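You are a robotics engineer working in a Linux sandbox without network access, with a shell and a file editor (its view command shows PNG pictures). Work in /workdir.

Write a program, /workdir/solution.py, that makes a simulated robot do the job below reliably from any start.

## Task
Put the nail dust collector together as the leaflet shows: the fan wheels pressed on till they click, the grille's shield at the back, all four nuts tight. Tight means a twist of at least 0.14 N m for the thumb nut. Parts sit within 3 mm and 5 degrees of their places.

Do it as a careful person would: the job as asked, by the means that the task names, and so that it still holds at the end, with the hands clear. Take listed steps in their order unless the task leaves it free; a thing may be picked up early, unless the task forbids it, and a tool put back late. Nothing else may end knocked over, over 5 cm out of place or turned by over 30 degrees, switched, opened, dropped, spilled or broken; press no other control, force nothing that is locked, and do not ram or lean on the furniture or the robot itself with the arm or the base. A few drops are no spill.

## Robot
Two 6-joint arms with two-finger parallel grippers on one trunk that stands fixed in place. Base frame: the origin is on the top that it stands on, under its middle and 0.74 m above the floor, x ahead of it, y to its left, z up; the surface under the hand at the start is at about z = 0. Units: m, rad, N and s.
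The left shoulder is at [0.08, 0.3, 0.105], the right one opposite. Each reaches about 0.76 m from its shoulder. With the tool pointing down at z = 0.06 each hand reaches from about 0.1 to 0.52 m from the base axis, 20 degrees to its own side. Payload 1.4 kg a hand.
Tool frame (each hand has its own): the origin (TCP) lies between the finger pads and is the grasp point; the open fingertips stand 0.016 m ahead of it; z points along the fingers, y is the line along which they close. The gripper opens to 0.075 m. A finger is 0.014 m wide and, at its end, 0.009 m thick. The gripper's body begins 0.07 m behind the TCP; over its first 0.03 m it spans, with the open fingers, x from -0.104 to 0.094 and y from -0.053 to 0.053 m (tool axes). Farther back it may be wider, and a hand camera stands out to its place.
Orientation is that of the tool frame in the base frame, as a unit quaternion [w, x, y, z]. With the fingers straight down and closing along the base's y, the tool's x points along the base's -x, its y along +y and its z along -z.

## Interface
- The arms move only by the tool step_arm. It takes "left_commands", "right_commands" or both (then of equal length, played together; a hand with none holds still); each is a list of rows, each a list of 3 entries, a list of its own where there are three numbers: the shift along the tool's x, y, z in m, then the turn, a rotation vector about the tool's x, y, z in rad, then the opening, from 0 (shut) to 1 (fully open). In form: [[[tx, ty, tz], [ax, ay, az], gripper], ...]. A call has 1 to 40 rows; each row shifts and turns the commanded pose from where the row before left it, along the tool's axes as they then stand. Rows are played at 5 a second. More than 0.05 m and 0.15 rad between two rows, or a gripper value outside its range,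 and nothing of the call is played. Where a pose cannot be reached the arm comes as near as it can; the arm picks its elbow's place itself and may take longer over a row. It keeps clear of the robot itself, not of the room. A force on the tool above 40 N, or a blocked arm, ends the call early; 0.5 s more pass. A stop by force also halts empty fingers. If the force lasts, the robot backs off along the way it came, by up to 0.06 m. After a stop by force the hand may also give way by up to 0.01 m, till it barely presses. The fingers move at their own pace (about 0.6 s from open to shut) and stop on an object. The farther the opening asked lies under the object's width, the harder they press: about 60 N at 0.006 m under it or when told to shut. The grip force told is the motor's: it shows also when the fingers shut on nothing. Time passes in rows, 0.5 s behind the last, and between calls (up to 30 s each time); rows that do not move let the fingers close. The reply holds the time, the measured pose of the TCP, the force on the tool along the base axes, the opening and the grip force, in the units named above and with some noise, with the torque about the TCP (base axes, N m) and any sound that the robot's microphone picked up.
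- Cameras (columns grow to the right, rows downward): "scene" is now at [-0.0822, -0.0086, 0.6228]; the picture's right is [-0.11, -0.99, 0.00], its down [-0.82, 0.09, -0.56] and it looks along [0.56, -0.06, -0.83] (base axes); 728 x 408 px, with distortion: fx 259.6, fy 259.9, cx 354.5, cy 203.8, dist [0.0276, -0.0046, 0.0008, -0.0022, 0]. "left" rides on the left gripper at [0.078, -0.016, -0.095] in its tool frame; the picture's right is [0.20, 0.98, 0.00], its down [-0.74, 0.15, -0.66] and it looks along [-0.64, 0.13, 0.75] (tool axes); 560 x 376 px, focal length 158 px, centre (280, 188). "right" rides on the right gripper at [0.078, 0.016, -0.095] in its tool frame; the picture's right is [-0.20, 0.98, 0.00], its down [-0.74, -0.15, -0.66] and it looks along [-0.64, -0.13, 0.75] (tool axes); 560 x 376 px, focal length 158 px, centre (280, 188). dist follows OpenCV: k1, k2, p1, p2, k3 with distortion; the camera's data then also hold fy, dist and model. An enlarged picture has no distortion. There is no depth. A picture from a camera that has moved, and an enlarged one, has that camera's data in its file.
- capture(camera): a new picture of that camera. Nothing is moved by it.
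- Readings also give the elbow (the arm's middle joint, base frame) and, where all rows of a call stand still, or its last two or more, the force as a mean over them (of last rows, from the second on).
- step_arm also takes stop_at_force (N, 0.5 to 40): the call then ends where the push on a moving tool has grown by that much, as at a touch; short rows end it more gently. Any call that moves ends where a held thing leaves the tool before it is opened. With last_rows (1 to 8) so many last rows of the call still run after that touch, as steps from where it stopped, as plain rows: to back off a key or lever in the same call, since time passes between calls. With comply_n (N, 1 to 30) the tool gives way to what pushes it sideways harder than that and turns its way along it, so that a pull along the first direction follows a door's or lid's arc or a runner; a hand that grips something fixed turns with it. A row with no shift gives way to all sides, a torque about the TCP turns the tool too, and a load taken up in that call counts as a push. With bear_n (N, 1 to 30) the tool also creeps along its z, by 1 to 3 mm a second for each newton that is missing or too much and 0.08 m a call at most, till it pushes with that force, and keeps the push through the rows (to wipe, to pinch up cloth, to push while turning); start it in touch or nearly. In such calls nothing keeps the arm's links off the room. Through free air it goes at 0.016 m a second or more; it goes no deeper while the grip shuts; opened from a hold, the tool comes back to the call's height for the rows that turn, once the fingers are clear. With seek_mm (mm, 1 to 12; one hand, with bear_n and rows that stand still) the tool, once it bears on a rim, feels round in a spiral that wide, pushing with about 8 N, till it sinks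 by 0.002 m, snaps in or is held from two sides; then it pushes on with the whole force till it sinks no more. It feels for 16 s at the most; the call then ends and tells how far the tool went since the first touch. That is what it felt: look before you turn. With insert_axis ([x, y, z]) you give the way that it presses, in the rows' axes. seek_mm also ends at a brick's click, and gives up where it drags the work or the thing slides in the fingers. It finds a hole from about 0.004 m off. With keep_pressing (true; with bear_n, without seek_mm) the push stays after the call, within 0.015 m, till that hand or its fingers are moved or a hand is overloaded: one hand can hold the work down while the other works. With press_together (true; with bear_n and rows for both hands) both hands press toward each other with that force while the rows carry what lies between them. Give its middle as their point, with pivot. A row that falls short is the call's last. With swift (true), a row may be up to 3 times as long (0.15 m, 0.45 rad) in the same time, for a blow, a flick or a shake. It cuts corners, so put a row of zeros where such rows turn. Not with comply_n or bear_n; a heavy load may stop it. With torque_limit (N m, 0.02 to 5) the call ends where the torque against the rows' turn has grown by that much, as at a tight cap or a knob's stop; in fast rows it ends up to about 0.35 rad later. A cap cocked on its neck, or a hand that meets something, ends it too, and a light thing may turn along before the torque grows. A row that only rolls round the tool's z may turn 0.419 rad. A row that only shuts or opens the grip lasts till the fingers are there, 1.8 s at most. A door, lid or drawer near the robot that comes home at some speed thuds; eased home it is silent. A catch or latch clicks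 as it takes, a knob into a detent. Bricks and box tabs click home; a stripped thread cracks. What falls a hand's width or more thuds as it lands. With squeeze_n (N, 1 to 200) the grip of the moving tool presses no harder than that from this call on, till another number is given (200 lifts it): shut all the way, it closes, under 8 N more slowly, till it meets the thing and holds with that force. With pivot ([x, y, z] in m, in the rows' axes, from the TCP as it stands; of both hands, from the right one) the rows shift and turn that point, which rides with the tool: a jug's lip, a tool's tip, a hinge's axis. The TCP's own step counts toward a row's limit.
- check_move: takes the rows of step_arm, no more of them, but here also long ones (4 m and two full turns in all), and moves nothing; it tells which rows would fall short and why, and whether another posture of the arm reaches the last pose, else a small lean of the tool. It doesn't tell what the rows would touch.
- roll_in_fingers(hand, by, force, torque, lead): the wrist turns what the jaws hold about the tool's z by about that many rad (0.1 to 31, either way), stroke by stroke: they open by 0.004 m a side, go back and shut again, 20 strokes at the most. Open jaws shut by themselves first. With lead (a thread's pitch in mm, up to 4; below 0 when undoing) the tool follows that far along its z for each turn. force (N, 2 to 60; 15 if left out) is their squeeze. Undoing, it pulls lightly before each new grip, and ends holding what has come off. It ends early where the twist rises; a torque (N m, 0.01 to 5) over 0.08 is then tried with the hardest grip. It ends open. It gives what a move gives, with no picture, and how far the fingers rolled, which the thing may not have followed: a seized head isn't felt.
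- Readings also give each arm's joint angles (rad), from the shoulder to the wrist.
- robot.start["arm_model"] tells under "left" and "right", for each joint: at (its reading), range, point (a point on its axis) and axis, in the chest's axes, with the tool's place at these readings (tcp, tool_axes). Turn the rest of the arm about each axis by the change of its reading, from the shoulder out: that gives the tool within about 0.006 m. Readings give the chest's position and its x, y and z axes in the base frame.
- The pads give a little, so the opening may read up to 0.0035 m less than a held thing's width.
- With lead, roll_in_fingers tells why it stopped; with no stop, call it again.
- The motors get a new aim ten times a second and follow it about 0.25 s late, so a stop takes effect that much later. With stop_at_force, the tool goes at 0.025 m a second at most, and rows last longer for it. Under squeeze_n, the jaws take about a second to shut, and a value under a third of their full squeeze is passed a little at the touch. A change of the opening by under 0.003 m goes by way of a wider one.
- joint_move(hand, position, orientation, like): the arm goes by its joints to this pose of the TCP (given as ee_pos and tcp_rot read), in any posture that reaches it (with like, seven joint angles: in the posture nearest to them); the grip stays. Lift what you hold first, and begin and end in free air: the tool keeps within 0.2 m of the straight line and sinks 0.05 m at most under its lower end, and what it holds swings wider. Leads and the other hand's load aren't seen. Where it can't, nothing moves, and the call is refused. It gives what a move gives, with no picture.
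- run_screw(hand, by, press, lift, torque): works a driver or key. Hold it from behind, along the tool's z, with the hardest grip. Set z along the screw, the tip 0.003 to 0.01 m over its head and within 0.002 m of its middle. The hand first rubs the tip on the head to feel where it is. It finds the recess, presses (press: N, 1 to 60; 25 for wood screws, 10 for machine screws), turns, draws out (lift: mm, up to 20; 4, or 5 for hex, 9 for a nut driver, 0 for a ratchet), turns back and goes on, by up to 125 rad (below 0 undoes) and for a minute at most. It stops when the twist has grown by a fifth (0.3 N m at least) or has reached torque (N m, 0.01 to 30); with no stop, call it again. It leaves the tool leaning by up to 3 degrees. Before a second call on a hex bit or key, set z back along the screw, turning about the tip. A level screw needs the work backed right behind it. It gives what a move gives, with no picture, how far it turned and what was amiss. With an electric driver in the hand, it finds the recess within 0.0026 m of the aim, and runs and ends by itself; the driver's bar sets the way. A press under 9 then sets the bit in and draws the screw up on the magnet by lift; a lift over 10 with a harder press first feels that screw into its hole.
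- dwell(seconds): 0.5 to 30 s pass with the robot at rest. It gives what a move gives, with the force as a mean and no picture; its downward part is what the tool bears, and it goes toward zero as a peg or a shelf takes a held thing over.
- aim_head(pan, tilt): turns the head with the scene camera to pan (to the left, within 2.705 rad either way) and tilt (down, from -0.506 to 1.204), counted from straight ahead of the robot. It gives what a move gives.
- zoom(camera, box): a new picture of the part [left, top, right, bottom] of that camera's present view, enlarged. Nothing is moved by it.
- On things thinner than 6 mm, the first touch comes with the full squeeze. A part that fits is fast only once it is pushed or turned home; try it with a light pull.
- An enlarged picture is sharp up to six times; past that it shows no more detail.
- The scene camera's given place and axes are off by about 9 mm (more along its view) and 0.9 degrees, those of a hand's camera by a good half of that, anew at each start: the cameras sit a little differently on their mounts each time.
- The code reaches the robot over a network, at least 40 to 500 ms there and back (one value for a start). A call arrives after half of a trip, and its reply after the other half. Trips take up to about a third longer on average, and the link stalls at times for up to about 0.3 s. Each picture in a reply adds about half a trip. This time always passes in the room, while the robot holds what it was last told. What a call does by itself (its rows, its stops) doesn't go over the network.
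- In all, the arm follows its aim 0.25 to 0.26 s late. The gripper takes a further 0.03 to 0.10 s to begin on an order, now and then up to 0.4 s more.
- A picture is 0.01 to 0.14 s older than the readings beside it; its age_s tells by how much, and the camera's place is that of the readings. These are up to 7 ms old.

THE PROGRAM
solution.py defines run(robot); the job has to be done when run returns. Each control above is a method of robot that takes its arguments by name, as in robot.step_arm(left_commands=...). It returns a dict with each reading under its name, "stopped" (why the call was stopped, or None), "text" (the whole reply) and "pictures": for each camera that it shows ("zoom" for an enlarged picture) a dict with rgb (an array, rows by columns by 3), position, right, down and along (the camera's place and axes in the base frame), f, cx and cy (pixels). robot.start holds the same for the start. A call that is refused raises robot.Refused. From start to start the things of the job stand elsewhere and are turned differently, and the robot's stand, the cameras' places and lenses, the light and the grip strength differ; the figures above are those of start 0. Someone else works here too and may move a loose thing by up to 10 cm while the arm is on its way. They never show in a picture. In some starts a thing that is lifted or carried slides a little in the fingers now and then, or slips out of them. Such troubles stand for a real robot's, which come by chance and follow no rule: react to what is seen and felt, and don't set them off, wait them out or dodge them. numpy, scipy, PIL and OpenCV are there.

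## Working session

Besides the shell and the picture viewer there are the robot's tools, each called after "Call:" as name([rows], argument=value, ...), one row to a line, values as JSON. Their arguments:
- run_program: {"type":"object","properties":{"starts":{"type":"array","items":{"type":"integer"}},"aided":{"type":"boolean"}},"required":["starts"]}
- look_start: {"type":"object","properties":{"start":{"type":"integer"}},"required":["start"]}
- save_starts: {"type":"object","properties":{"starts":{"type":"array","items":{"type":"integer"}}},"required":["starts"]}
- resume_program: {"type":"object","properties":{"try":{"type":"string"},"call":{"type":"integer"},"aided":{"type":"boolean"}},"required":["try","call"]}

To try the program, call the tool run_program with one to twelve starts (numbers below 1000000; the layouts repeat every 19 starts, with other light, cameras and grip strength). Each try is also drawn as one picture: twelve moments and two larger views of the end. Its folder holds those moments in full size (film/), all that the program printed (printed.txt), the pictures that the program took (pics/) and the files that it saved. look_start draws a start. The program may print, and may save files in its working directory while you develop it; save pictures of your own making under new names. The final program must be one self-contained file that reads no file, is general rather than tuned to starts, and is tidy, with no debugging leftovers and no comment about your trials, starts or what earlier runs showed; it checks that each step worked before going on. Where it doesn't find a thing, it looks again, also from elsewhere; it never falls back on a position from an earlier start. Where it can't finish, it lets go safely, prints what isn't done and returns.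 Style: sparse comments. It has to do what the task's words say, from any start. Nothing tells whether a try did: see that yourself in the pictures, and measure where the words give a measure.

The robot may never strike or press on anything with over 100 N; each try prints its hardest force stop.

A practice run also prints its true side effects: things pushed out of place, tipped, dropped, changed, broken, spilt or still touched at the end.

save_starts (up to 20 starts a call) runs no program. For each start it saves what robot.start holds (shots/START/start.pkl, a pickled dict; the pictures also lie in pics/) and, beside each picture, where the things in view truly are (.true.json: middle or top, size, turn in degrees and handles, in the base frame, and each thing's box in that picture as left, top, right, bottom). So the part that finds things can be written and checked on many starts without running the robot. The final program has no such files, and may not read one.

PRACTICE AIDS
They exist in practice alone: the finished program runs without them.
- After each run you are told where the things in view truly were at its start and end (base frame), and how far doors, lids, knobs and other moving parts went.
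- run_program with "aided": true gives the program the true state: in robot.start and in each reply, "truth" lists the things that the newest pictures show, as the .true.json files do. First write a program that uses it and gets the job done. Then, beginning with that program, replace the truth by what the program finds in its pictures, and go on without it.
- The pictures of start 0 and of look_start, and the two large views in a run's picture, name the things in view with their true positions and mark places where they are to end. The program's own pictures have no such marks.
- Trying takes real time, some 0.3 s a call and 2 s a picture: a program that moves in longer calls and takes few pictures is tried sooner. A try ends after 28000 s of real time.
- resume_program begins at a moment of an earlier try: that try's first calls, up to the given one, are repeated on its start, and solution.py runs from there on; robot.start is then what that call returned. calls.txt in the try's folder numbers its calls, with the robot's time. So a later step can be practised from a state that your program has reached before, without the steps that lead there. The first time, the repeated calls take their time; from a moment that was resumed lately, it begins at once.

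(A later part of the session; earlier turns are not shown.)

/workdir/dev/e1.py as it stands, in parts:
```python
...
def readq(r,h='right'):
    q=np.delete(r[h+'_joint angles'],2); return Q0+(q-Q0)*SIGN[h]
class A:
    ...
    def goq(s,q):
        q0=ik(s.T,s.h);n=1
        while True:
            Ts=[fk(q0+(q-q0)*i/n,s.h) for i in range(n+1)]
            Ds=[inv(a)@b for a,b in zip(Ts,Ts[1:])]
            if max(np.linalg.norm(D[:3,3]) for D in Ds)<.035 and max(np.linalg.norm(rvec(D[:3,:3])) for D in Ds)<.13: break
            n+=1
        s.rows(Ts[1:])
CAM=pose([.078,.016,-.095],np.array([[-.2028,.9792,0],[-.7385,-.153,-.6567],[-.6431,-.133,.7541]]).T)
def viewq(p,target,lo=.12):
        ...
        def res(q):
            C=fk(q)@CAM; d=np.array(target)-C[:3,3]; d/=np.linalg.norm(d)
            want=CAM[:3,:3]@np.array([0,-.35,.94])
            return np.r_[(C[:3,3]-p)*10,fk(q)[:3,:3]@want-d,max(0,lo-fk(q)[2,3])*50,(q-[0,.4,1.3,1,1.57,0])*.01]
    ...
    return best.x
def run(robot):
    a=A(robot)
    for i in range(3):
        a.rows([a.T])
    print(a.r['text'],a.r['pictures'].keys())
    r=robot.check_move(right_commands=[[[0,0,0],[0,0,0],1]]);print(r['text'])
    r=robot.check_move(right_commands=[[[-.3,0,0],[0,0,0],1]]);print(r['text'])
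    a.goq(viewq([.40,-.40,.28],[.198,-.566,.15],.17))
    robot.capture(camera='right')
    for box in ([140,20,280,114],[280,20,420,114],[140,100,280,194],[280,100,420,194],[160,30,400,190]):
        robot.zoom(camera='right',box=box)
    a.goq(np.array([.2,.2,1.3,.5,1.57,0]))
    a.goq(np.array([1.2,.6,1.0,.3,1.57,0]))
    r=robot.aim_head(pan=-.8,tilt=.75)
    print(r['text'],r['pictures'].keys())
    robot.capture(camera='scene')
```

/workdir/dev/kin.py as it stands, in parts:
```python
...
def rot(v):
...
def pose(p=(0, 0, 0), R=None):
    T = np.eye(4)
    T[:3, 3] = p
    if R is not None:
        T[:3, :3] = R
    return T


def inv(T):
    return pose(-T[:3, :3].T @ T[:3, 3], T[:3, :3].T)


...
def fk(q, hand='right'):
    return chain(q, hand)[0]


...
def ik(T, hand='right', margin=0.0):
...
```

View /workdir/runs/003_start0/pics/008_right.png

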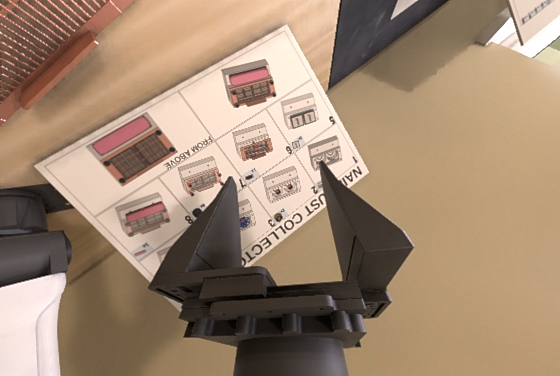

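View /workdir/runs/003_start0/pics/013_zoom.png

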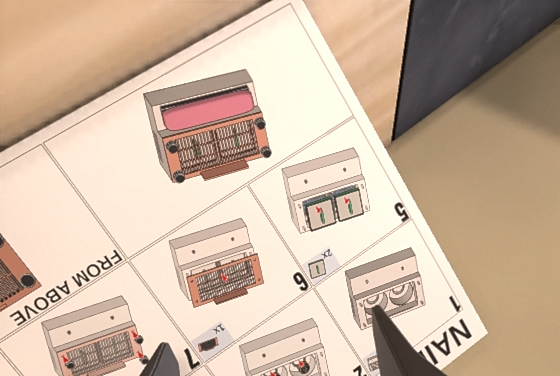

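View /workdir/runs/003_start0/pics/019_scene.png

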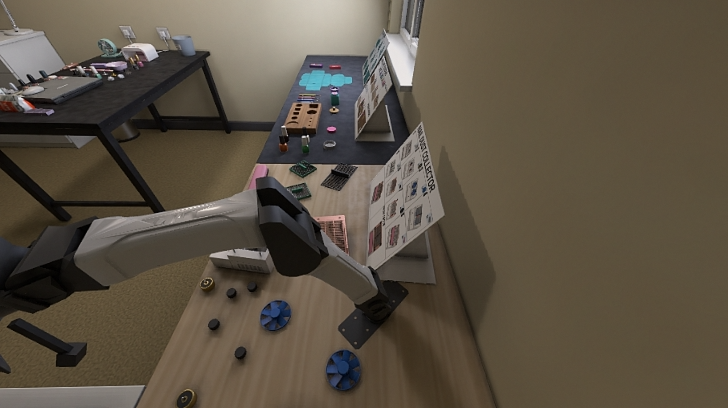

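```bash
cd /workdir; python3 - <<'EOF'
s=open('dev/e1.py').read()
s=s[:s.index('def run(')]
s=s.replace("want=CAM[:3,:3]@np.array([0,-.35,.94])","want=CAM[:3,:3]@np.array([0,-.55,.835])")
s+='''
def proj(p,X):
    d=np.array(X)-p['position'];z=d@p['along'];return np.array([p['cx']+p['f']*(d@p['right'])/z,p['cy']+p['f']*(d@p['down'])/z])
def zoomat(robot,cam,p,X,k):
    H,W=p['rgb'].shape[:2];u=proj(p,X);w,h=W/k/2,H/k/2
    u=np.clip(u,[w,h],[W-w,H-h])
    return robot.zoom(camera=cam,box=[float(u[0]-w),float(u[1]-h),float(u[0]+w),float(u[1]+h)])['pictures']['zoom']
'''
open('dev/base.py','w').write(s)
open('dev/e2.py','w').write('''
def run(robot):
    a=A(robot)
    a.goq(viewq([.40,-.38,.30],[.198,-.566,.15],.17))
    p=robot.capture(camera='right')['pictures']['right']
    ax=np.array([np.cos(np.radians(130)),np.sin(np.radians(130)),0]);n=np.array([np.cos(np.radians(40)),np.sin(np.radians(40)),0])
    for v in (-.085,0,.07):
        for u in (-.12,0,.12):
            zoomat(robot,'right',p,np.array([.198,-.566,.133])+ax*u+np.array([0,0,v])-n*v*.6,5)
    for c,t in (([.47,-.55,.2],[.527,-.61,0]),([.50,-.40,.2],[.559,-.426,0]),([.58,-.33,.2],[.699,-.346,0.02]),([.44,-.21,.24],[.462,-.209,.05]),([.30,-.34,.2],[.30,-.36,0]),([.22,-.12,.16],[.222,-.117,0]),([.36,-.06,.16],[.414,-.035,0])):
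        a.goq(viewq(c,t,.12))
        p=robot.capture(camera='right')['pictures']['right']
        zoomat(robot,'right',p,t,2.6)
''')
EOF
cat dev/kin.py dev/base.py dev/e2.py > solution.py; python3 -c "
exec(open('solution.py').read())
viewq([.40,-.38,.30],[.198,-.566,.15],.17)
for c,t in (([.47,-.55,.2],[.527,-.61,0]),([.50,-.40,.2],[.559,-.426,0]),([.58,-.33,.2],[.699,-.346,0.02]),([.44,-.21,.24],[.462,-.209,.05]),([.30,-.34,.2],[.30,-.36,0]),([.22,-.12,.16],[.222,-.117,0]),([.36,-.06,.16],[.414,-.035,0])): viewq(c,t,.12)"
```

```text
view [-0.3056 -0.1388  1.531   1.435   2.4077  1.959 ] 0.15225730302615237 [ 0.3137 -0.481   0.2692]
view [-0.7833  1.0505  0.2914  1.435   1.4796  0.9215] 0.0010423051717036696 [ 0.4734 -0.641   0.1199]
view [-0.4543  0.956   0.4563  1.435   1.4765  0.7925] 0.002789588201725005 [ 0.5363 -0.4805  0.1198]
view [-0.3019  1.0634  0.367   1.1692  1.3525  1.0393] 0.0001370373083254314 [ 0.6388 -0.4038  0.12  ]
view [-0.0853  0.567   1.0686  1.435   1.429   1.0354] 6.854136939553804e-05 [ 0.4681 -0.2737  0.1374]
view [-0.5505  0.0738  1.761   1.2739  1.6254  0.8025] 0.008914070728910378 [ 0.3011 -0.4216  0.1196]
view [ 0.9039  0.1104  1.7233  1.0278  1.5515 -0.2679] 0.10181999877455457 [ 0.2689 -0.0483  0.1188]
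view [0.6553 0.6412 1.0122 1.0691 1.6621 0.0006] 0.02966292725423143 [ 0.4533 -0.0169  0.1193]
```

Call:
run_program(starts=[0], aided=true)

```text
start 0: the program ran to its end; ended at 82 s after 32 calls; force stops 0; side effects: none; picture: runs/004_start0/film.png
truly, at the start (base frame, m): dust collector case middle [0.462, -0.209, 0.041], turned 126.0 degrees; fan motor middle [0.199, 0.094, 0.014], turned -146.0 degrees; pleated filter middle [0.559, -0.426, 0.011], turned 159.0 degrees; fan motor middle [0.414, -0.035, 0.014], turned -135.0 degrees; pleated filter middle [0.664, -0.529, 0.011], turned -85.0 degrees; fan guard middle [0.527, -0.61, 0.011], turned 111.0 degrees; top grille middle [0.3, -0.36, 0.014], turned 141.0 degrees; wrist rest middle [0.699, -0.346, 0.018], turned -41.0 degrees; fan wheel middle [0.222, -0.117, 0.008], turned -24.0 degrees; fan wheel middle [0.022, -0.155, 0.008], turned -162.0 degrees; thumb nut middle [0.325, -0.113, 0.008], turned 148.0 degrees; thumb nut middle [0.347, -0.068, 0.008], turned 141.0 degrees; thumb nut middle [0.302, -0.003, 0.008], turned -36.0 degrees; thumb nut middle [0.202, -0.018, 0.008], turned -24.0 degrees; bamboo tray middle [0.252, 0.426, 0.015], turned 45.0 degrees; dust collector leaflet middle [0.198, -0.566, 0.133], turned 130.0 degrees
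truly, at the end (base frame, m): dust collector case middle [0.462, -0.209, 0.041], turned 126.0 degrees; fan motor middle [0.199, 0.094, 0.014], turned -146.0 degrees; fan motor middle [0.414, -0.035, 0.014], turned -135.0 degrees; pleated filter middle [0.664, -0.529, 0.011], turned -85.0 degrees; fan guard middle [0.527, -0.61, 0.011], turned 111.0 degrees; top grille middle [0.3, -0.36, 0.014], turned 141.0 degrees; wrist rest middle [0.699, -0.346, 0.018], turned -41.0 degrees; fan wheel middle [0.222, -0.117, 0.008], turned -24.0 degrees; fan wheel middle [0.022, -0.155, 0.008], turned -162.0 degrees; thumb nut middle [0.325, -0.113, 0.008], turned 148.0 degrees; thumb nut middle [0.347, -0.068, 0.008], turned 141.0 degrees; thumb nut middle [0.302, -0.003, 0.008], turned -36.0 degrees; thumb nut middle [0.202, -0.018, 0.008], turned -24.0 degrees; bamboo tray middle [0.252, 0.426, 0.015], turned 45.0 degrees
view [-0.3056 -0.1388  1.531   1.435   2.4077  1.959 ] 0.15225730302615237 [ 0.3137 -0.481   0.2692]
t 7.5 stop None cmd [ 0.3137 -0.481   0.2692] err [ 2.1745  0.9232 -0.8647] [0.8354 0.0191 0.6977] dq [-0.1938  0.273  -0.3414 -0.3438 -0.9593 -1.0313] F [2.8, 0.5, 2.5] [0.12, 0.02, 0.09]
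view [-0.7833  1.0505  0.2914  1.435   1.4796  0.9215] 0.0010423051717036696 [ 0.4734 -0.641   0.1199]
t 16.3 stop None cmd [ 0.4734 -0.641   0.1199] err [ 1.4404 -1.2869  7.0144] [-1.0254 -0.6514 -0.3372] dq [ 0.0757 -0.7187 -0.0808 -0.4011  0.3075  0.3167] F [-4.7, 3.0, 1.0] [-0.1, 0.0, -0.07]
view [-0.4543  0.956   0.4563  1.435   1.4765  0.7925] 0.002789588201725005 [ 0.5363 -0.4805  0.1198]
t 22.2 stop None cmd [ 0.5363 -0.4805  0.1198] err [ 2.995  -3.2365 -5.7027] [ 0.1199  0.1763 -0.4932] dq [-0.154   2.4078 -3.3407  1.0886  0.0303  0.3729] F [4.8, -2.7, 1.0] [0.01, -0.03, 0.0]
view [-0.3019  1.0634  0.367   1.1692  1.3525  1.0393] 0.0001370373083254314 [ 0.6388 -0.4038  0.12  ]
t 29.6 stop None cmd [ 0.6388 -0.4038  0.12  ] err [-1.1359 -2.946  -0.7895] [-0.6601 -0.1571 -0.1268] dq [-0.1753 -2.031   4.1805 -2.4187  0.4885 -0.3605] F [5.8, -1.6, 0.4] [0.0, 0.0, 0.05]
view [-0.0853  0.567   1.0686  1.435   1.429   1.0354] 6.854136939553804e-05 [ 0.4681 -0.2737  0.1374]
t 35.3 stop None cmd [ 0.4681 -0.2737  0.1374] err [ 1.5449 -1.4085 -2.4209] [ 0.6015 -0.0761 -0.1514] dq [-0.44    0.2867  0.2538 -0.5157 -0.6853 -0.2537] F [11.0, -1.8, 3.7] [0.07, 0.0, -0.02]
view [-0.5505  0.0738  1.761   1.2739  1.6254  0.8025] 0.008914070728910378 [ 0.3011 -0.4216  0.1196]
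t 44.4 stop None cmd [ 0.3011 -0.4216  0.1196] err [ 1.9393  0.3622 -1.7083] [ 0.7537  0.38   -0.1729] dq [ 0.0297  0.8685 -0.5148  0.237  -0.426   0.2034] F [5.9, -2.4, 2.8] [0.08, 0.03, -0.05]
view [ 0.9039  0.1104  1.7233  1.0278  1.5515 -0.2679] 0.10181999877455457 [ 0.2689 -0.0483  0.1188]
t 75.0 stop None cmd [ 0.2689 -0.0483  0.1188] err [-1.5658 -3.7926  0.1884] [-0.4144 -0.0193 -0.5619] dq [ 0.0048 -0.5361  0.5537  0.2984  0.4293  0.4537] F [-3.0, -4.8, -4.3] [-0.03, -0.03, 0.03]
view [0.6553 0.6412 1.0122 1.0691 1.6621 0.0006] 0.02966292725423143 [ 0.4533 -0.0169  0.1193]
t 81.7 stop None cmd [ 0.4533 -0.0169  0.1193] err [-3.6513  1.9719  3.1534] [ 0.3134 -0.1569  0.6666] dq [ 0.3285 -0.8154  0.7328 -0.1791 -0.2349 -0.1466] F [-8.0, -6.1, -4.7] [0.04, 0.06, 0.13]
```

```bash
cd /workdir; ls runs/004_start0/pics | grep png; cat > dev/vt.py <<'EOF'
import json,glob,sys,numpy as np,cv2
from PIL import Image
def load(fn):
    d=json.load(open(fn[:-4]+'.json')); d={k:(np.array(v) if isinstance(v,list) else v) for k,v in d.items()}; d['rgb']=np.array(Image.open(fn).convert('RGB')); return d
def sheet(ims,fn,cols=2,scale=1):
    ims=[np.array(Image.open(i).convert('RGB')) if isinstance(i,str) else i for i in ims]
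    ims=[np.dstack([i]*3) if i.ndim==2 else i for i in ims]
    H=max(i.shape[0] for i in ims);W=max(i.shape[1] for i in ims)
    rows=(len(ims)+cols-1)//cols
    o=np.zeros((rows*H,cols*W,3),np.uint8)
    for k,i in enumerate(ims): o[k//cols*H:k//cols*H+i.shape[0],k%cols*W:k%cols*W+i.shape[1]]=i
    if scale!=1:o=cv2.resize(o,None,fx=scale,fy=scale,interpolation=cv2.INTER_AREA if scale<1 else cv2.INTER_CUBIC)
    Image.fromarray(o).save(fn)
if __name__=='__main__':
    sheet(sys.argv[3:],sys.argv[1],int(sys.argv[2]))
EOF
python3 - <<'EOF'
import sys; sys.path.insert(0,'dev')
from vt import *
fs=sorted(glob.glob('runs/004_start0/pics/*.png'))
z=[f for f in fs if 'zoom' in f]
sheet([load(f)['rgb'][::-1,::-1] for f in z[:9][::-1]],'view/a.png',3)
sheet(z[9:],'view/b.png',3)
EOF
```

```text
000_left.png
000_right.png
000_scene.png
003_right.png
004_zoom.png
005_zoom.png
006_zoom.png
007_zoom.png
008_zoom.png
009_zoom.png
010_zoom.png
011_zoom.png
012_zoom.png
015_right.png
016_zoom.png
019_right.png
020_zoom.png
023_right.png
024_zoom.png
027_right.png
028_zoom.png
031_right.png
032_zoom.png
035_right.png
036_zoom.png
039_right.png
040_zoom.png
```

View /workdir/view/a.png

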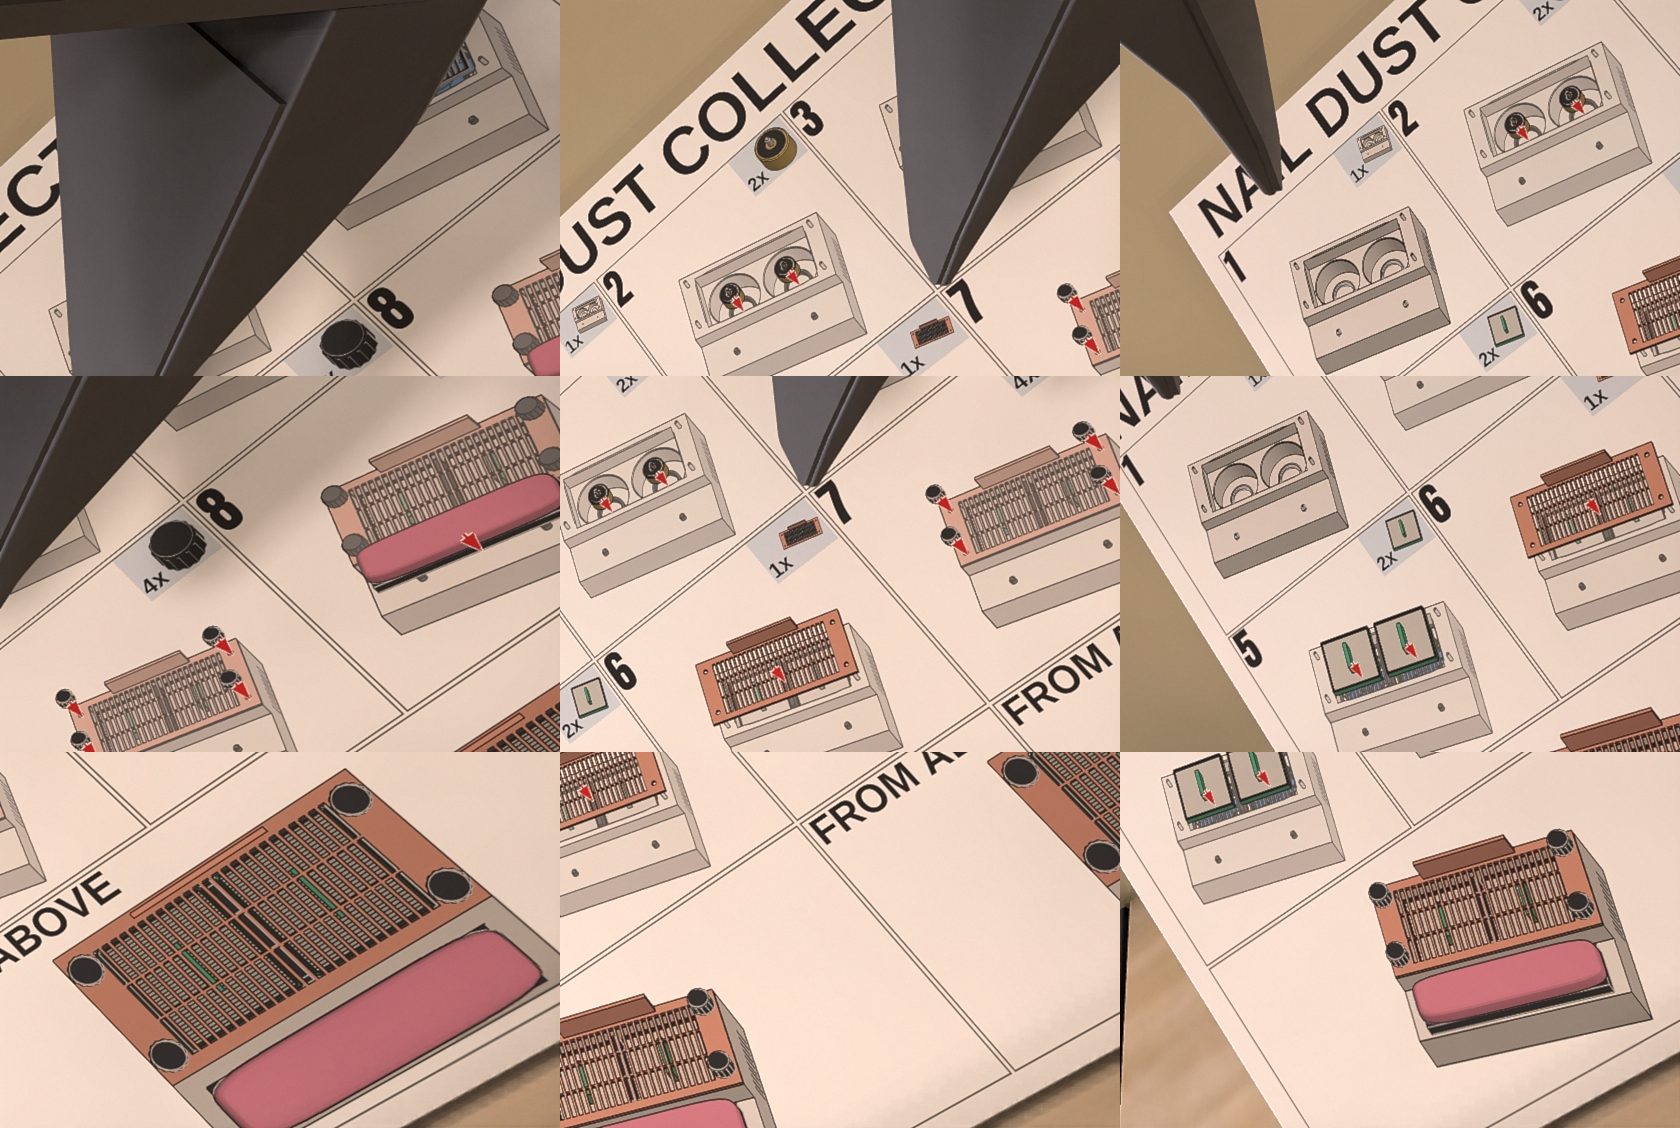

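View /workdir/view/b.png

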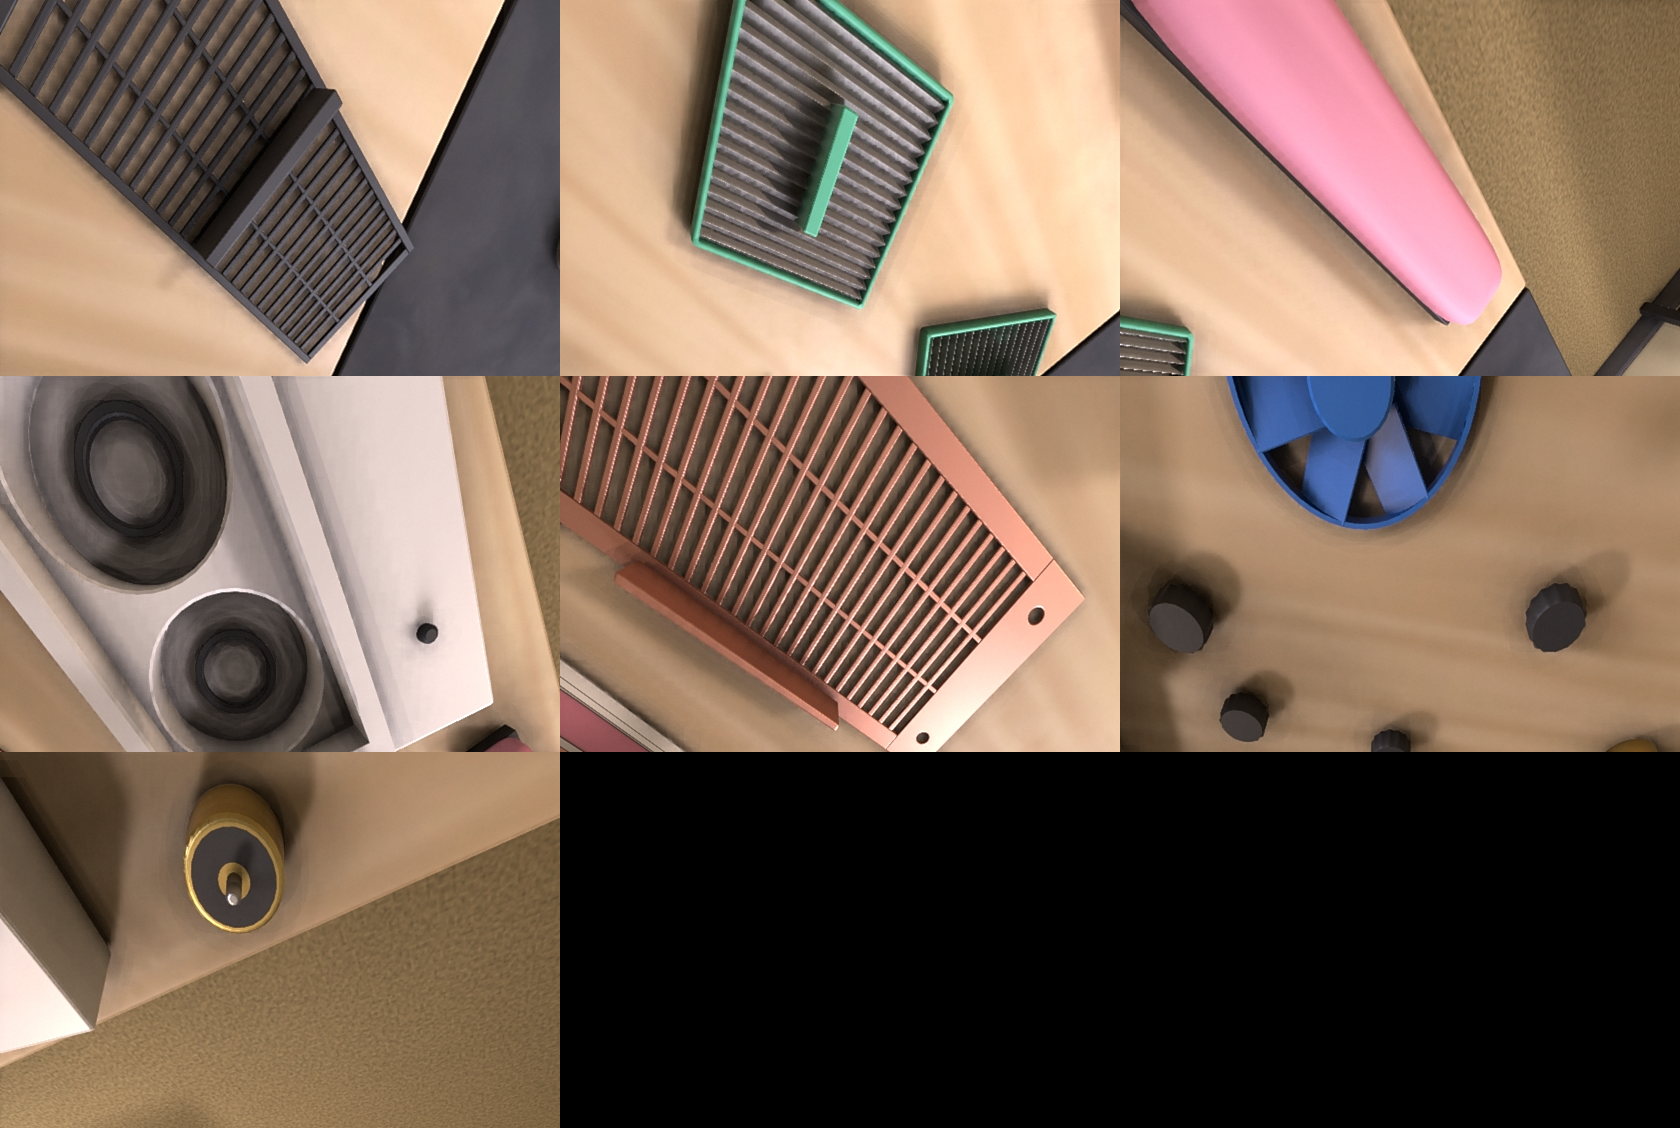

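```bash
cd /workdir; cat > dev/log.py <<'EOF'
import pickle as _pickle, time as _time
class Logged:
    def __init__(s, robot):
        s._r = robot; s.start = robot.start; s.Refused = robot.Refused; s.log = [('start', {}, s._strip(robot.start), 0)]; s.note = None
    def _strip(s, r):
        o = dict(r); o['pictures'] = {k: {a: b for a, b in p.items() if a != 'rgb'} for k, p in r['pictures'].items()}; return o
    def __getattr__(s, n):
        f = getattr(s._r, n)
        def g(**k):
            t = _time.time(); r = f(**k); s.log.append((n, k, s._strip(r), _time.time() - t, s.note)); return r
        return g
    def save(s):
        _pickle.dump(s.log, open('log.pkl', 'wb'))
_run = run
def run(robot):
    L = Logged(robot); t = _time.time()
    try: _run(L)
    finally:
        L.save(); print('real', round(_time.time() - t), 'cpu', round(_time.process_time()), 'calls', len(L.log))
EOF
cat > dev/e3.py <<'EOF'
def run(robot):
    a=A(robot); a.show=lambda:None
    q=ik(pose([.36,-.25,.11],rot([0,np.pi,0])))
    a.goq(np.array([0,.3,1.4,1.2,1.57,0]))
    a.goq(q)
    for j in range(6):
        for d in [.004,.008,.012,.016,.02,.025,.03,.04,.03,.02,.015,.01,.005,0,-.005,-.01,-.015,-.02,-.03,-.04,-.02,0,.01,.02,0]:
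            qq=q.copy();qq[j]+=d; robot.note=('j',j,d,qq)
            a.rows([fk(qq)])
    robot.note=None
    a.goq(np.array([.7,.3,1.2,.0,1.57,0]))
    for q in ([.7,.3,1.2,.0,1.57,0],[.7,.3,1.2,.0,1.57,1.57],[.7,.3,1.2,.0,1.57,-1.57]):
        a.goq(np.array(q))
        p=robot.capture(camera='scene')['pictures']['scene']
        zoomat(robot,'scene',p,(a.T@[-.02,0,-.07,1])[:3],3)
        p=robot.capture(camera='left')['pictures']['left']
EOF
cat dev/kin.py dev/base.py dev/e3.py dev/log.py > solution.py; python3 -c "
exec(open('solution.py').read())
print(fk(np.array([.7,.3,1.2,.0,1.57,0])))"
```

```text
[[ 0.0541 -0.6448  0.7624  0.5043]
 [ 0.0456  0.7643  0.6432  0.0744]
 [-0.9975 -0.0001  0.0707  0.4075]
 [ 0.      0.      0.      1.    ]]
```

Call:
run_program(starts=[0,1,2], aided=true)

```text
start 0: the program ran to its end; ended at 136 s after 165 calls; force stops 0; side effects: none; picture: runs/005_start0/film.png
truly, at the start (base frame, m): dust collector case middle [0.462, -0.209, 0.041], turned 126.0 degrees; fan motor middle [0.199, 0.094, 0.014], turned -146.0 degrees; pleated filter middle [0.559, -0.426, 0.011], turned 159.0 degrees; fan motor middle [0.414, -0.035, 0.014], turned -135.0 degrees; pleated filter middle [0.664, -0.529, 0.011], turned -85.0 degrees; fan guard middle [0.527, -0.61, 0.011], turned 111.0 degrees; top grille middle [0.3, -0.36, 0.014], turned 141.0 degrees; wrist rest middle [0.699, -0.346, 0.018], turned -41.0 degrees; fan wheel middle [0.222, -0.117, 0.008], turned -24.0 degrees; fan wheel middle [0.022, -0.155, 0.008], turned -162.0 degrees; thumb nut middle [0.325, -0.113, 0.008], turned 148.0 degrees; thumb nut middle [0.347, -0.068, 0.008], turned 141.0 degrees; thumb nut middle [0.302, -0.003,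 0.008], turned -36.0 degrees; thumb nut middle [0.202, -0.018, 0.008], turned -24.0 degrees; bamboo tray middle [0.252, 0.426, 0.015], turned 45.0 degrees; dust collector leaflet middle [0.198, -0.566, 0.133], turned 130.0 degrees
truly, at the end (base frame, m): dust collector case middle [0.462, -0.209, 0.041], turned 126.0 degrees; fan motor middle [0.199, 0.094, 0.014], turned -146.0 degrees; pleated filter middle [0.559, -0.426, 0.011], turned 159.0 degrees; fan motor middle [0.414, -0.035, 0.014], turned -135.0 degrees; top grille middle [0.3, -0.36, 0.014], turned 141.0 degrees; wrist rest middle [0.699, -0.346, 0.018], turned -41.0 degrees; fan wheel middle [0.222, -0.117, 0.008], turned -24.0 degrees; fan wheel middle [0.022, -0.155, 0.008], turned -162.0 degrees; thumb nut middle [0.325, -0.113, 0.008], turned 148.0 degrees; thumb nut middle [0.347, -0.068, 0.008], turned 141.0 degrees; thumb nut middle [0.302, -0.003, 0.008], turned -36.0 degrees; thumb nut middle [0.202, -0.018, 0.008], turned -24.0 degrees; bamboo tray middle [0.252, 0.426, 0.015], turned 45.0 degrees
real 156 cpu 2 calls 166

start 1: the program ran to its end; ended at 132 s after 165 calls; force stops 0; side effects: none; picture: runs/005_start1/film.png
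truly, at the start (base frame, m): dust collector case middle [0.48, -0.216, 0.041], turned 142.0 degrees; pleated filter middle [0.565, -0.407, 0.011], turned 146.0 degrees; fan motor middle [0.332, -0.06, 0.014], turned 15.0 degrees; pleated filter middle [0.656, -0.507, 0.011], turned -151.0 degrees; fan guard middle [0.518, -0.565, 0.011], turned 131.0 degrees; top grille middle [0.345, -0.354, 0.014], turned 137.0 degrees; wrist rest middle [0.683, -0.349, 0.018], turned -55.0 degrees; fan wheel middle [0.171, -0.205, 0.008], turned 132.0 degrees; fan wheel middle [0.099, -0.039, 0.008], turned 136.0 degrees; thumb nut middle [0.39, -0.093, 0.008], turned 75.0 degrees; thumb nut middle [0.282, -0.213, 0.008], turned 42.0 degrees; thumb nut middle [0.304, 0.033, 0.008], turned 163.0 degrees; thumb nut middle [0.18, -0.008, 0.008], turned 98.0 degrees; bamboo tray middle [0.252, 0.426, 0.015], turned 45.0 degrees; dust collector leaflet middle [0.249, -0.604, 0.133], turned 134.0 degrees
truly, at the end (base frame, m): dust collector case middle [0.48, -0.216, 0.041], turned 142.0 degrees; pleated filter middle [0.565, -0.407, 0.011], turned 146.0 degrees; fan motor middle [0.332, -0.06, 0.014], turned 15.0 degrees; top grille middle [0.345, -0.354, 0.014], turned 137.0 degrees; wrist rest middle [0.683, -0.349, 0.018], turned -55.0 degrees; fan wheel middle [0.171, -0.205, 0.008], turned 132.0 degrees; fan wheel middle [0.099, -0.039, 0.008], turned 136.0 degrees; thumb nut middle [0.39, -0.093, 0.008], turned 75.0 degrees; thumb nut middle [0.282, -0.213, 0.008], turned 42.0 degrees; thumb nut middle [0.304, 0.033, 0.008], turned 163.0 degrees; thumb nut middle [0.18, -0.008, 0.008], turned 98.0 degrees; bamboo tray middle [0.252, 0.426, 0.015], turned 45.0 degrees
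real 156 cpu 2 calls 166

start 2: the program ran to its end; ended at 154 s after 165 calls; force stops 0; side effects: none; picture: runs/005_start2/film.png
truly, at the start (base frame, m): dust collector case middle [0.486, -0.269, 0.041], turned 143.0 degrees; fan motor middle [0.291, 0.009, 0.014], turned -33.0 degrees; pleated filter middle [0.548, -0.476, 0.011], turned 134.0 degrees; fan motor middle [0.264, -0.107, 0.014], turned -133.0 degrees; pleated filter middle [0.657, -0.524, 0.011], turned 145.0 degrees; fan guard middle [0.486, -0.584, 0.011], turned -54.0 degrees; top grille middle [0.317, -0.406, 0.014], turned 141.0 degrees; wrist rest middle [0.713, -0.428, 0.018], turned 135.0 degrees; fan wheel middle [0.19, -0.23, 0.008], turned -34.0 degrees; fan wheel middle [0.063, -0.103, 0.008], turned -21.0 degrees; thumb nut middle [0.348, -0.121, 0.008], turned -135.0 degrees; thumb nut middle [0.403, -0.017, 0.008], turned 113.0 degrees; thumb nut middle [0.231, -0.154, 0.008], turned -58.0 degrees; thumb nut middle [0.171, -0.094, 0.008], turned 83.0 degrees; bamboo tray middle [0.288, 0.391, 0.015], turned 45.0 degrees; dust collector leaflet middle [0.242, -0.609, 0.133], turned 132.0 degrees
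truly, at the end (base frame, m): dust collector case middle [0.486, -0.269, 0.041], turned 143.0 degrees; fan motor middle [0.291, 0.009, 0.014], turned -33.0 degrees; fan motor middle [0.264, -0.107, 0.014], turned -133.0 degrees; fan guard middle [0.486, -0.584, 0.011], turned -54.0 degrees; top grille middle [0.317, -0.406, 0.014], turned 141.0 degrees; wrist rest middle [0.713, -0.428, 0.018], turned 135.0 degrees; fan wheel middle [0.19, -0.23, 0.008], turned -34.0 degrees; fan wheel middle [0.063, -0.103, 0.008], turned -21.0 degrees; thumb nut middle [0.348, -0.121, 0.008], turned -135.0 degrees; thumb nut middle [0.403, -0.017, 0.008], turned 113.0 degrees; thumb nut middle [0.231, -0.154, 0.008], turned -58.0 degrees; thumb nut middle [0.171, -0.094, 0.008], turned 83.0 degrees; bamboo tray middle [0.288, 0.391, 0.015], turned 45.0 degrees
real 174 cpu 2 calls 166
```

```bash
cd /workdir; ls runs runs/005*
```

```text
runs:
002_start0
003_start0
004_start0
005_start0
005_start1
005_start2

runs/005_start0:
calls.txt
film
film.png
log.pkl
pics
printed.txt
solution.py

runs/005_start1:
calls.txt
film
film.png
log.pkl
pics
printed.txt
solution.py

runs/005_start2:
calls.txt
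film
film.png
log.pkl
pics
printed.txt
solution.py
```

```bash
cd /workdir; cat > dev/t.py <<'EOF'
import sys; sys.path.insert(0,'dev')
exec(open('dev/kin.py').read()); exec(open('dev/base.py').read())
import pickle
np.set_printoptions(precision=1,suppress=True,linewidth=200)
for s in (0,1,2):
    L=pickle.load(open(f'runs/005_start{s}/log.pkl','rb'))
    for j in range(6):
        E=[e for e in L[1:] if e[4] and e[4][1]==j]
        q0=E[0][4][3].copy();q0[j]-=E[0][4][2]
        if s==0 and j==0: print('cmd   ',np.array([e[4][2] for e in E])*1000)
        Q=np.array([readq(e[2])-q0 for e in E])*1000
        print(s,j,Q[:,j], 'oth',np.abs(Q-Q[0]).max(0))
    print([round(e[2]['clock'],1) for e in L[3:10]],[round(e[3],2) for e in L[3:10]],[(e[0],round(e[3],1)) for e in L[-8:]])
EOF
python3 dev/t.py; python3 dev/vt.py view/a.png 2 $(ls runs/005_start0/pics/*zoom.png) $(ls runs/005_start0/pics/*left.png | tail -1)
```

```text
cmd    [  4.   8.  12.  16.  20.  25.  30.  40.  30.  20.  15.  10.   5.   0.  -5. -10. -15. -20. -30. -40. -20.   0.  10.  20.   0.]
0 0 [ -1.3   3.7   7.7  10.7  12.7  17.7  23.7  31.7  30.7  24.7  17.7  14.7   9.7   3.7  -1.3  -4.3 -10.3 -15.3 -27.3 -36.3 -29.3  -4.3   2.7  14.7   3.7] oth [35.  9. 10.  5.  3.  3.]
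0 1 [  5.   5.   5.   5.   8.   8.  19.  35.  33.  29.  29.  28.  14.   8.   8.   3.  -2.  -4. -19. -25. -25. -16.  -6.   5.   5.] oth [ 2. 30.  2.  5.  3.  2.]
0 2 [  3.6   3.6  12.6  14.6  17.6  22.6  28.6  38.6  36.6  31.6  28.6  26.6  10.6  10.6   5.6   5.6  -5.4  -6.4 -10.4 -24.4 -15.4  -1.4  12.6  17.6  17.6] oth [ 2.  4. 35.  3.  2.  2.]
0 3 [ -3.2  -0.2   5.8  15.8  13.8  18.8  22.8  27.8  27.8  25.8  20.8  22.8  10.8  11.8  -3.2  -3.2  -5.2 -19.2 -26.2 -33.2 -31.2 -10.2  -1.2  13.8   8.8] oth [ 3.  2. 10. 31.  2.  2.]
0 4 [ -1.8  -1.8   5.2   5.2  10.2  16.2  19.2  33.2  28.2  28.2  21.2  14.2  14.2   7.2   7.2   0.2  -6.8 -11.8 -18.8 -29.8 -25.8  -8.8   2.2  16.2   2.2] oth [ 3.  0.  2.  6. 35.  2.]
0 5 [  0.7   3.7   3.7   5.7  19.7  19.7  19.7  33.7  33.7  30.7  30.7  21.7  21.7  10.7  10.7  -1.3  -1.3 -11.3 -22.3 -31.3 -24.3  -6.3   7.7  12.7   5.7] oth [ 2.  1.  2.  5.  5. 33.]
[3.2, 4.0, 4.8, 5.5, 6.3, 7.1, 7.9] [0.5, 0.5, 0.48, 0.48, 1.14, 0.49, 0.5] [('step_arm', 2.8), ('capture', 2.6), ('zoom', 1.6), ('capture', 1.3), ('step_arm', 5.0), ('capture', 2.2), ('zoom', 2.3), ('capture', 0.8)]
1 0 [  0.7   5.7   5.7   9.7  14.7  17.7  23.7  33.7  30.7  21.7  17.7  10.7   7.7   2.7  -3.3  -8.3 -13.3 -17.3 -27.3 -36.3 -25.3  -4.3   3.7  12.7   3.7] oth [37.  5.  7.  1.  2.  7.]
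1 1 [ 10.  10.  12.  10.  12.  12.  19.  29.  29.  28.  28.  28.  15.  15.   8.   7.  -4.  -4. -14. -25. -25. -12.  -6.   8.  10.] oth [ 3. 35.  9.  3.  5.  2.]
1 2 [  3.6   3.6   3.6  14.6  14.6  22.6  22.6  35.6  35.6  28.6  26.6  22.6  22.6  12.6  10.6  -1.4  -5.4  -5.4 -13.4 -26.4 -19.4  -1.4   5.6  14.6  12.6] oth [ 2.  7. 32.  3.  1.  2.]
1 3 [ -0.2  -0.2  10.8  10.8  11.8  15.8  17.8  29.8  29.8  22.8  20.8  20.8  10.8  10.8  -0.2  -0.2  -0.2 -14.2 -28.2 -31.2 -28.2  -8.2  -1.2  10.8   3.8] oth [ 3.  0.  7. 31.  1.  3.]
1 4 [  3.2   3.2   9.2   9.2  12.2  17.2  21.2  36.2  31.2  31.2  19.2  21.2  10.2  10.2   0.2   0.2  -8.8 -10.8 -20.8 -31.8 -24.8  -4.8   3.2  19.2   5.2] oth [ 3.  0.  2.  2. 35.  0.]
1 5 [  2.7   3.7  10.7  10.7  21.7  19.7  24.7  33.7  33.7  30.7  28.7  21.7  21.7  10.7  10.7   0.7   0.7 -10.3 -17.3 -27.3 -20.3  -4.3   7.7  17.7  12.7] oth [ 3.  2.  0.  4.  2. 31.]
[2.9, 3.7, 4.5, 5.2, 6.0, 6.8, 7.5] [0.51, 0.47, 0.46, 0.46, 1.1, 0.59, 0.48] [('step_arm', 2.6), ('capture', 2.7), ('zoom', 1.8), ('capture', 1.2), ('step_arm', 5.2), ('capture', 2.2), ('zoom', 2.3), ('capture', 0.8)]
2 0 [ -4.3  -1.3  10.7  12.7  14.7  19.7  28.7  35.7  31.7  26.7  21.7  17.7  14.7   7.7   0.7  -4.3  -8.3 -11.3 -22.3 -34.3 -24.3  -4.3   9.7  16.7   9.7] oth [40. 10. 12.  2.  5. 14.]
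2 1 [  7.   7.   7.   7.   8.   7.  15.  28.  28.  26.  26.  21.  21.   7.   8.   3.  -7.  -7. -19. -25. -25.  -9.  -4.   5.   5.] oth [ 7. 32.  5.  5.  4.  2.]
2 2 [  5.6  10.6  12.6  21.6  22.6  28.6  29.6  38.6  38.6  35.6  29.6  19.6  15.6   3.6   3.6  -1.4  -6.4 -10.4 -24.4 -33.4 -22.4  -3.4   3.6  14.6   7.6] oth [ 5.  5. 39.  5.  2.  2.]
2 3 [  3.8  10.8  10.8  11.8  11.8  13.8  27.8  31.8  27.8  25.8  20.8  20.8   8.8   8.8  -3.2  -5.2  -5.2 -19.2 -21.2 -31.2 -21.2  -3.2   6.8  15.8  10.8] oth [ 5.  0.  3. 35.  2.  2.]
2 4 [  0.2   5.2   5.2   5.2  10.2  22.2  21.2  31.2  28.2  26.2  26.2  16.2  16.2   5.2   5.2  -4.8  -4.8  -4.8 -20.8 -31.8 -25.8  -8.8   2.2  12.2   9.2] oth [ 5.  2.  0. 11. 32.  2.]
2 5 [  0.7   0.7   7.7  10.7  12.7  21.7  21.7  28.7  26.7  24.7  26.7  24.7  16.7  16.7   9.7   0.7   0.7  -8.3 -15.3 -24.3 -18.3 -10.3  -1.3   9.7   7.7] oth [ 1.  2.  0.  2.  0. 28.]
[3.3, 4.2, 5.0, 6.0, 6.8, 7.8, 8.7] [0.52, 0.54, 0.55, 1.13, 0.53, 0.56, 0.57] [('step_arm', 3.7), ('capture', 2.0), ('zoom', 2.0), ('capture', 1.7), ('step_arm', 4.7), ('capture', 1.8), ('zoom', 1.4), ('capture', 1.9)]
```

View /workdir/view/a.png

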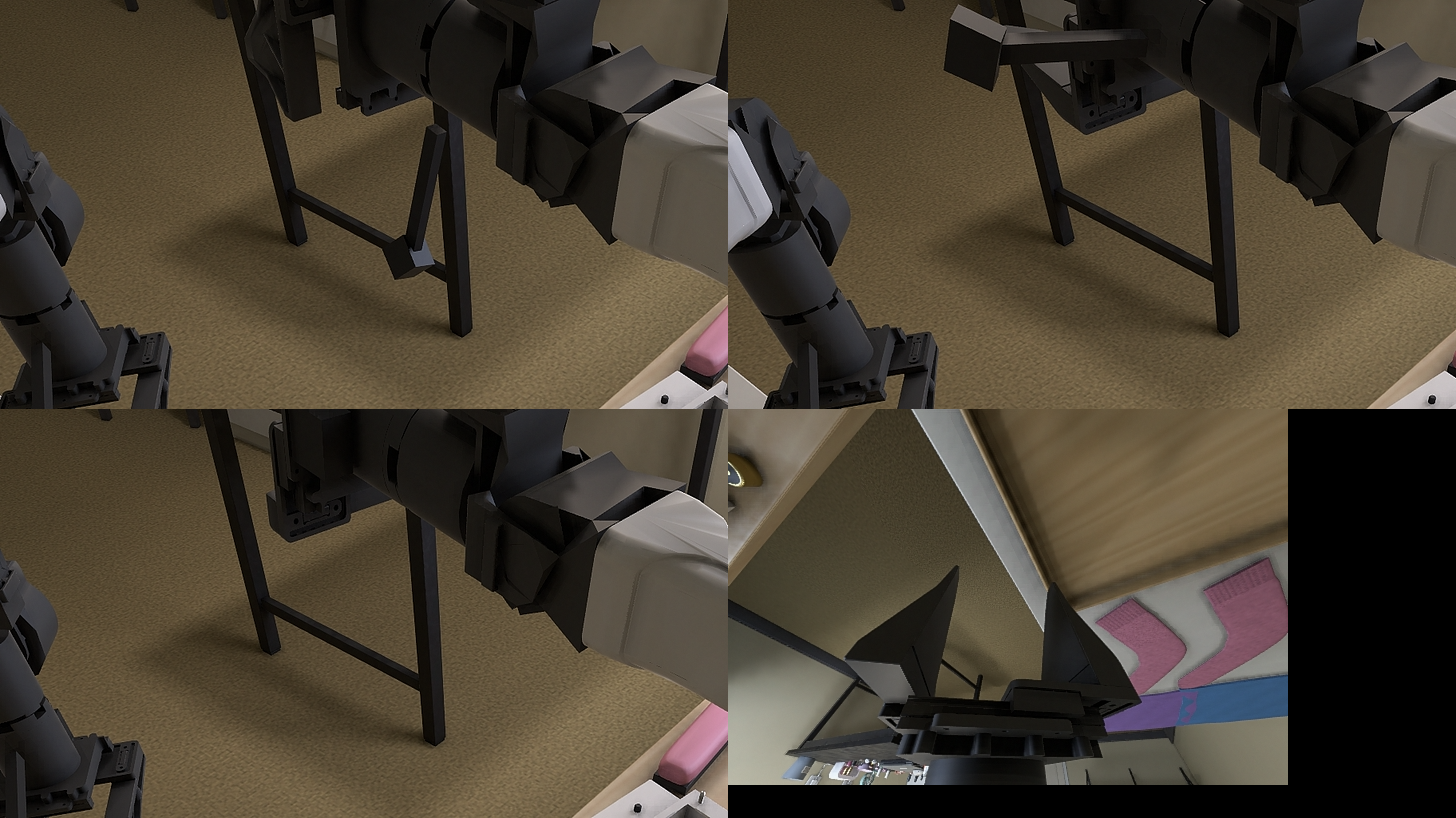

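```bash
cd /workdir; cat > dev/e4.py <<'EOF'
def run(robot):
    a=A(robot); a.show=lambda:None
    tr={}
    for t in robot.start['truth']: tr.setdefault(t['name'].split()[-1],[]).append(t)
    c=np.array(tr['case'][0]['centre'])
    rng=np.random.default_rng(1)
    a.goq(np.array([0,0,1.3,1.2,1.57,0]))
    a.goq(np.array([0,-.4,.7,.3,1.57,0]))
    robot.aim_head(pan=-.55,tilt=.85)
    p=robot.capture(camera='scene')['pictures']['scene']
    for X,k in ((c,5),([.62,-.48,0],4),(tr['grille'][0]['centre'],5)):
        zoomat(robot,'scene',p,X,k)
    a.goq(np.array([0,0,1.3,1.2,1.57,0]))
    P=[]
    while len(P)<36:
        pos=np.array([rng.uniform(.2,.6),rng.uniform(-.42,-.02),rng.uniform(.115,.16)])
        az=np.arctan2(pos[1]+.3,pos[0]-.06)
        tilt=rng.choice([0,0,rng.uniform(0,.7)]); roll=rng.uniform(-1.9,1.9)
        T=pose(pos,rot([0,0,az])@rot([0,np.pi-tilt,0])@rot([0,0,roll]))
        q=ik(T,margin=.06)
        if q is None: continue
        C=T@CAM; d=(inv(C)@np.r_[c,1])[:3]
        if d[2]<.1 or abs(d[0]/d[2])>.6 or not -.75<d[1]/d[2]<-.15 or np.linalg.norm(d)>.3 or C[2,3]<.14: continue
        P.append(q)
    cur=ik(a.T)
    while P:
        i=int(np.argmin([np.abs((q-cur)*[2,2,2,1,1,.5]).sum() for q in P])); cur=P.pop(i)
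        a.goq(cur); robot.note=('cal',cur)
        robot.capture(camera='right'); robot.note=None
    for roll,g in ((0,1),(1.57,1),(1.57,0),(-1.57,.4),(0,0)):
        a.g=g
        a.goq(ik(pose([.26,-.05,.12],rot([0,0,.2])@rot([0,np.pi,0])@rot([0,0,roll+(.7 if roll==0 else .35 if roll>0 else .9)]))))
        a.rows([a.T]*3)
        robot.note=('grip',g)
        zoomat(robot,'scene',p,(a.T@[0,0,-.05,1])[:3],3.5)
        robot.capture(camera='right'); robot.note=None
EOF
cat dev/kin.py dev/base.py dev/e4.py dev/log.py > solution.py
```

```text
(no output)
```

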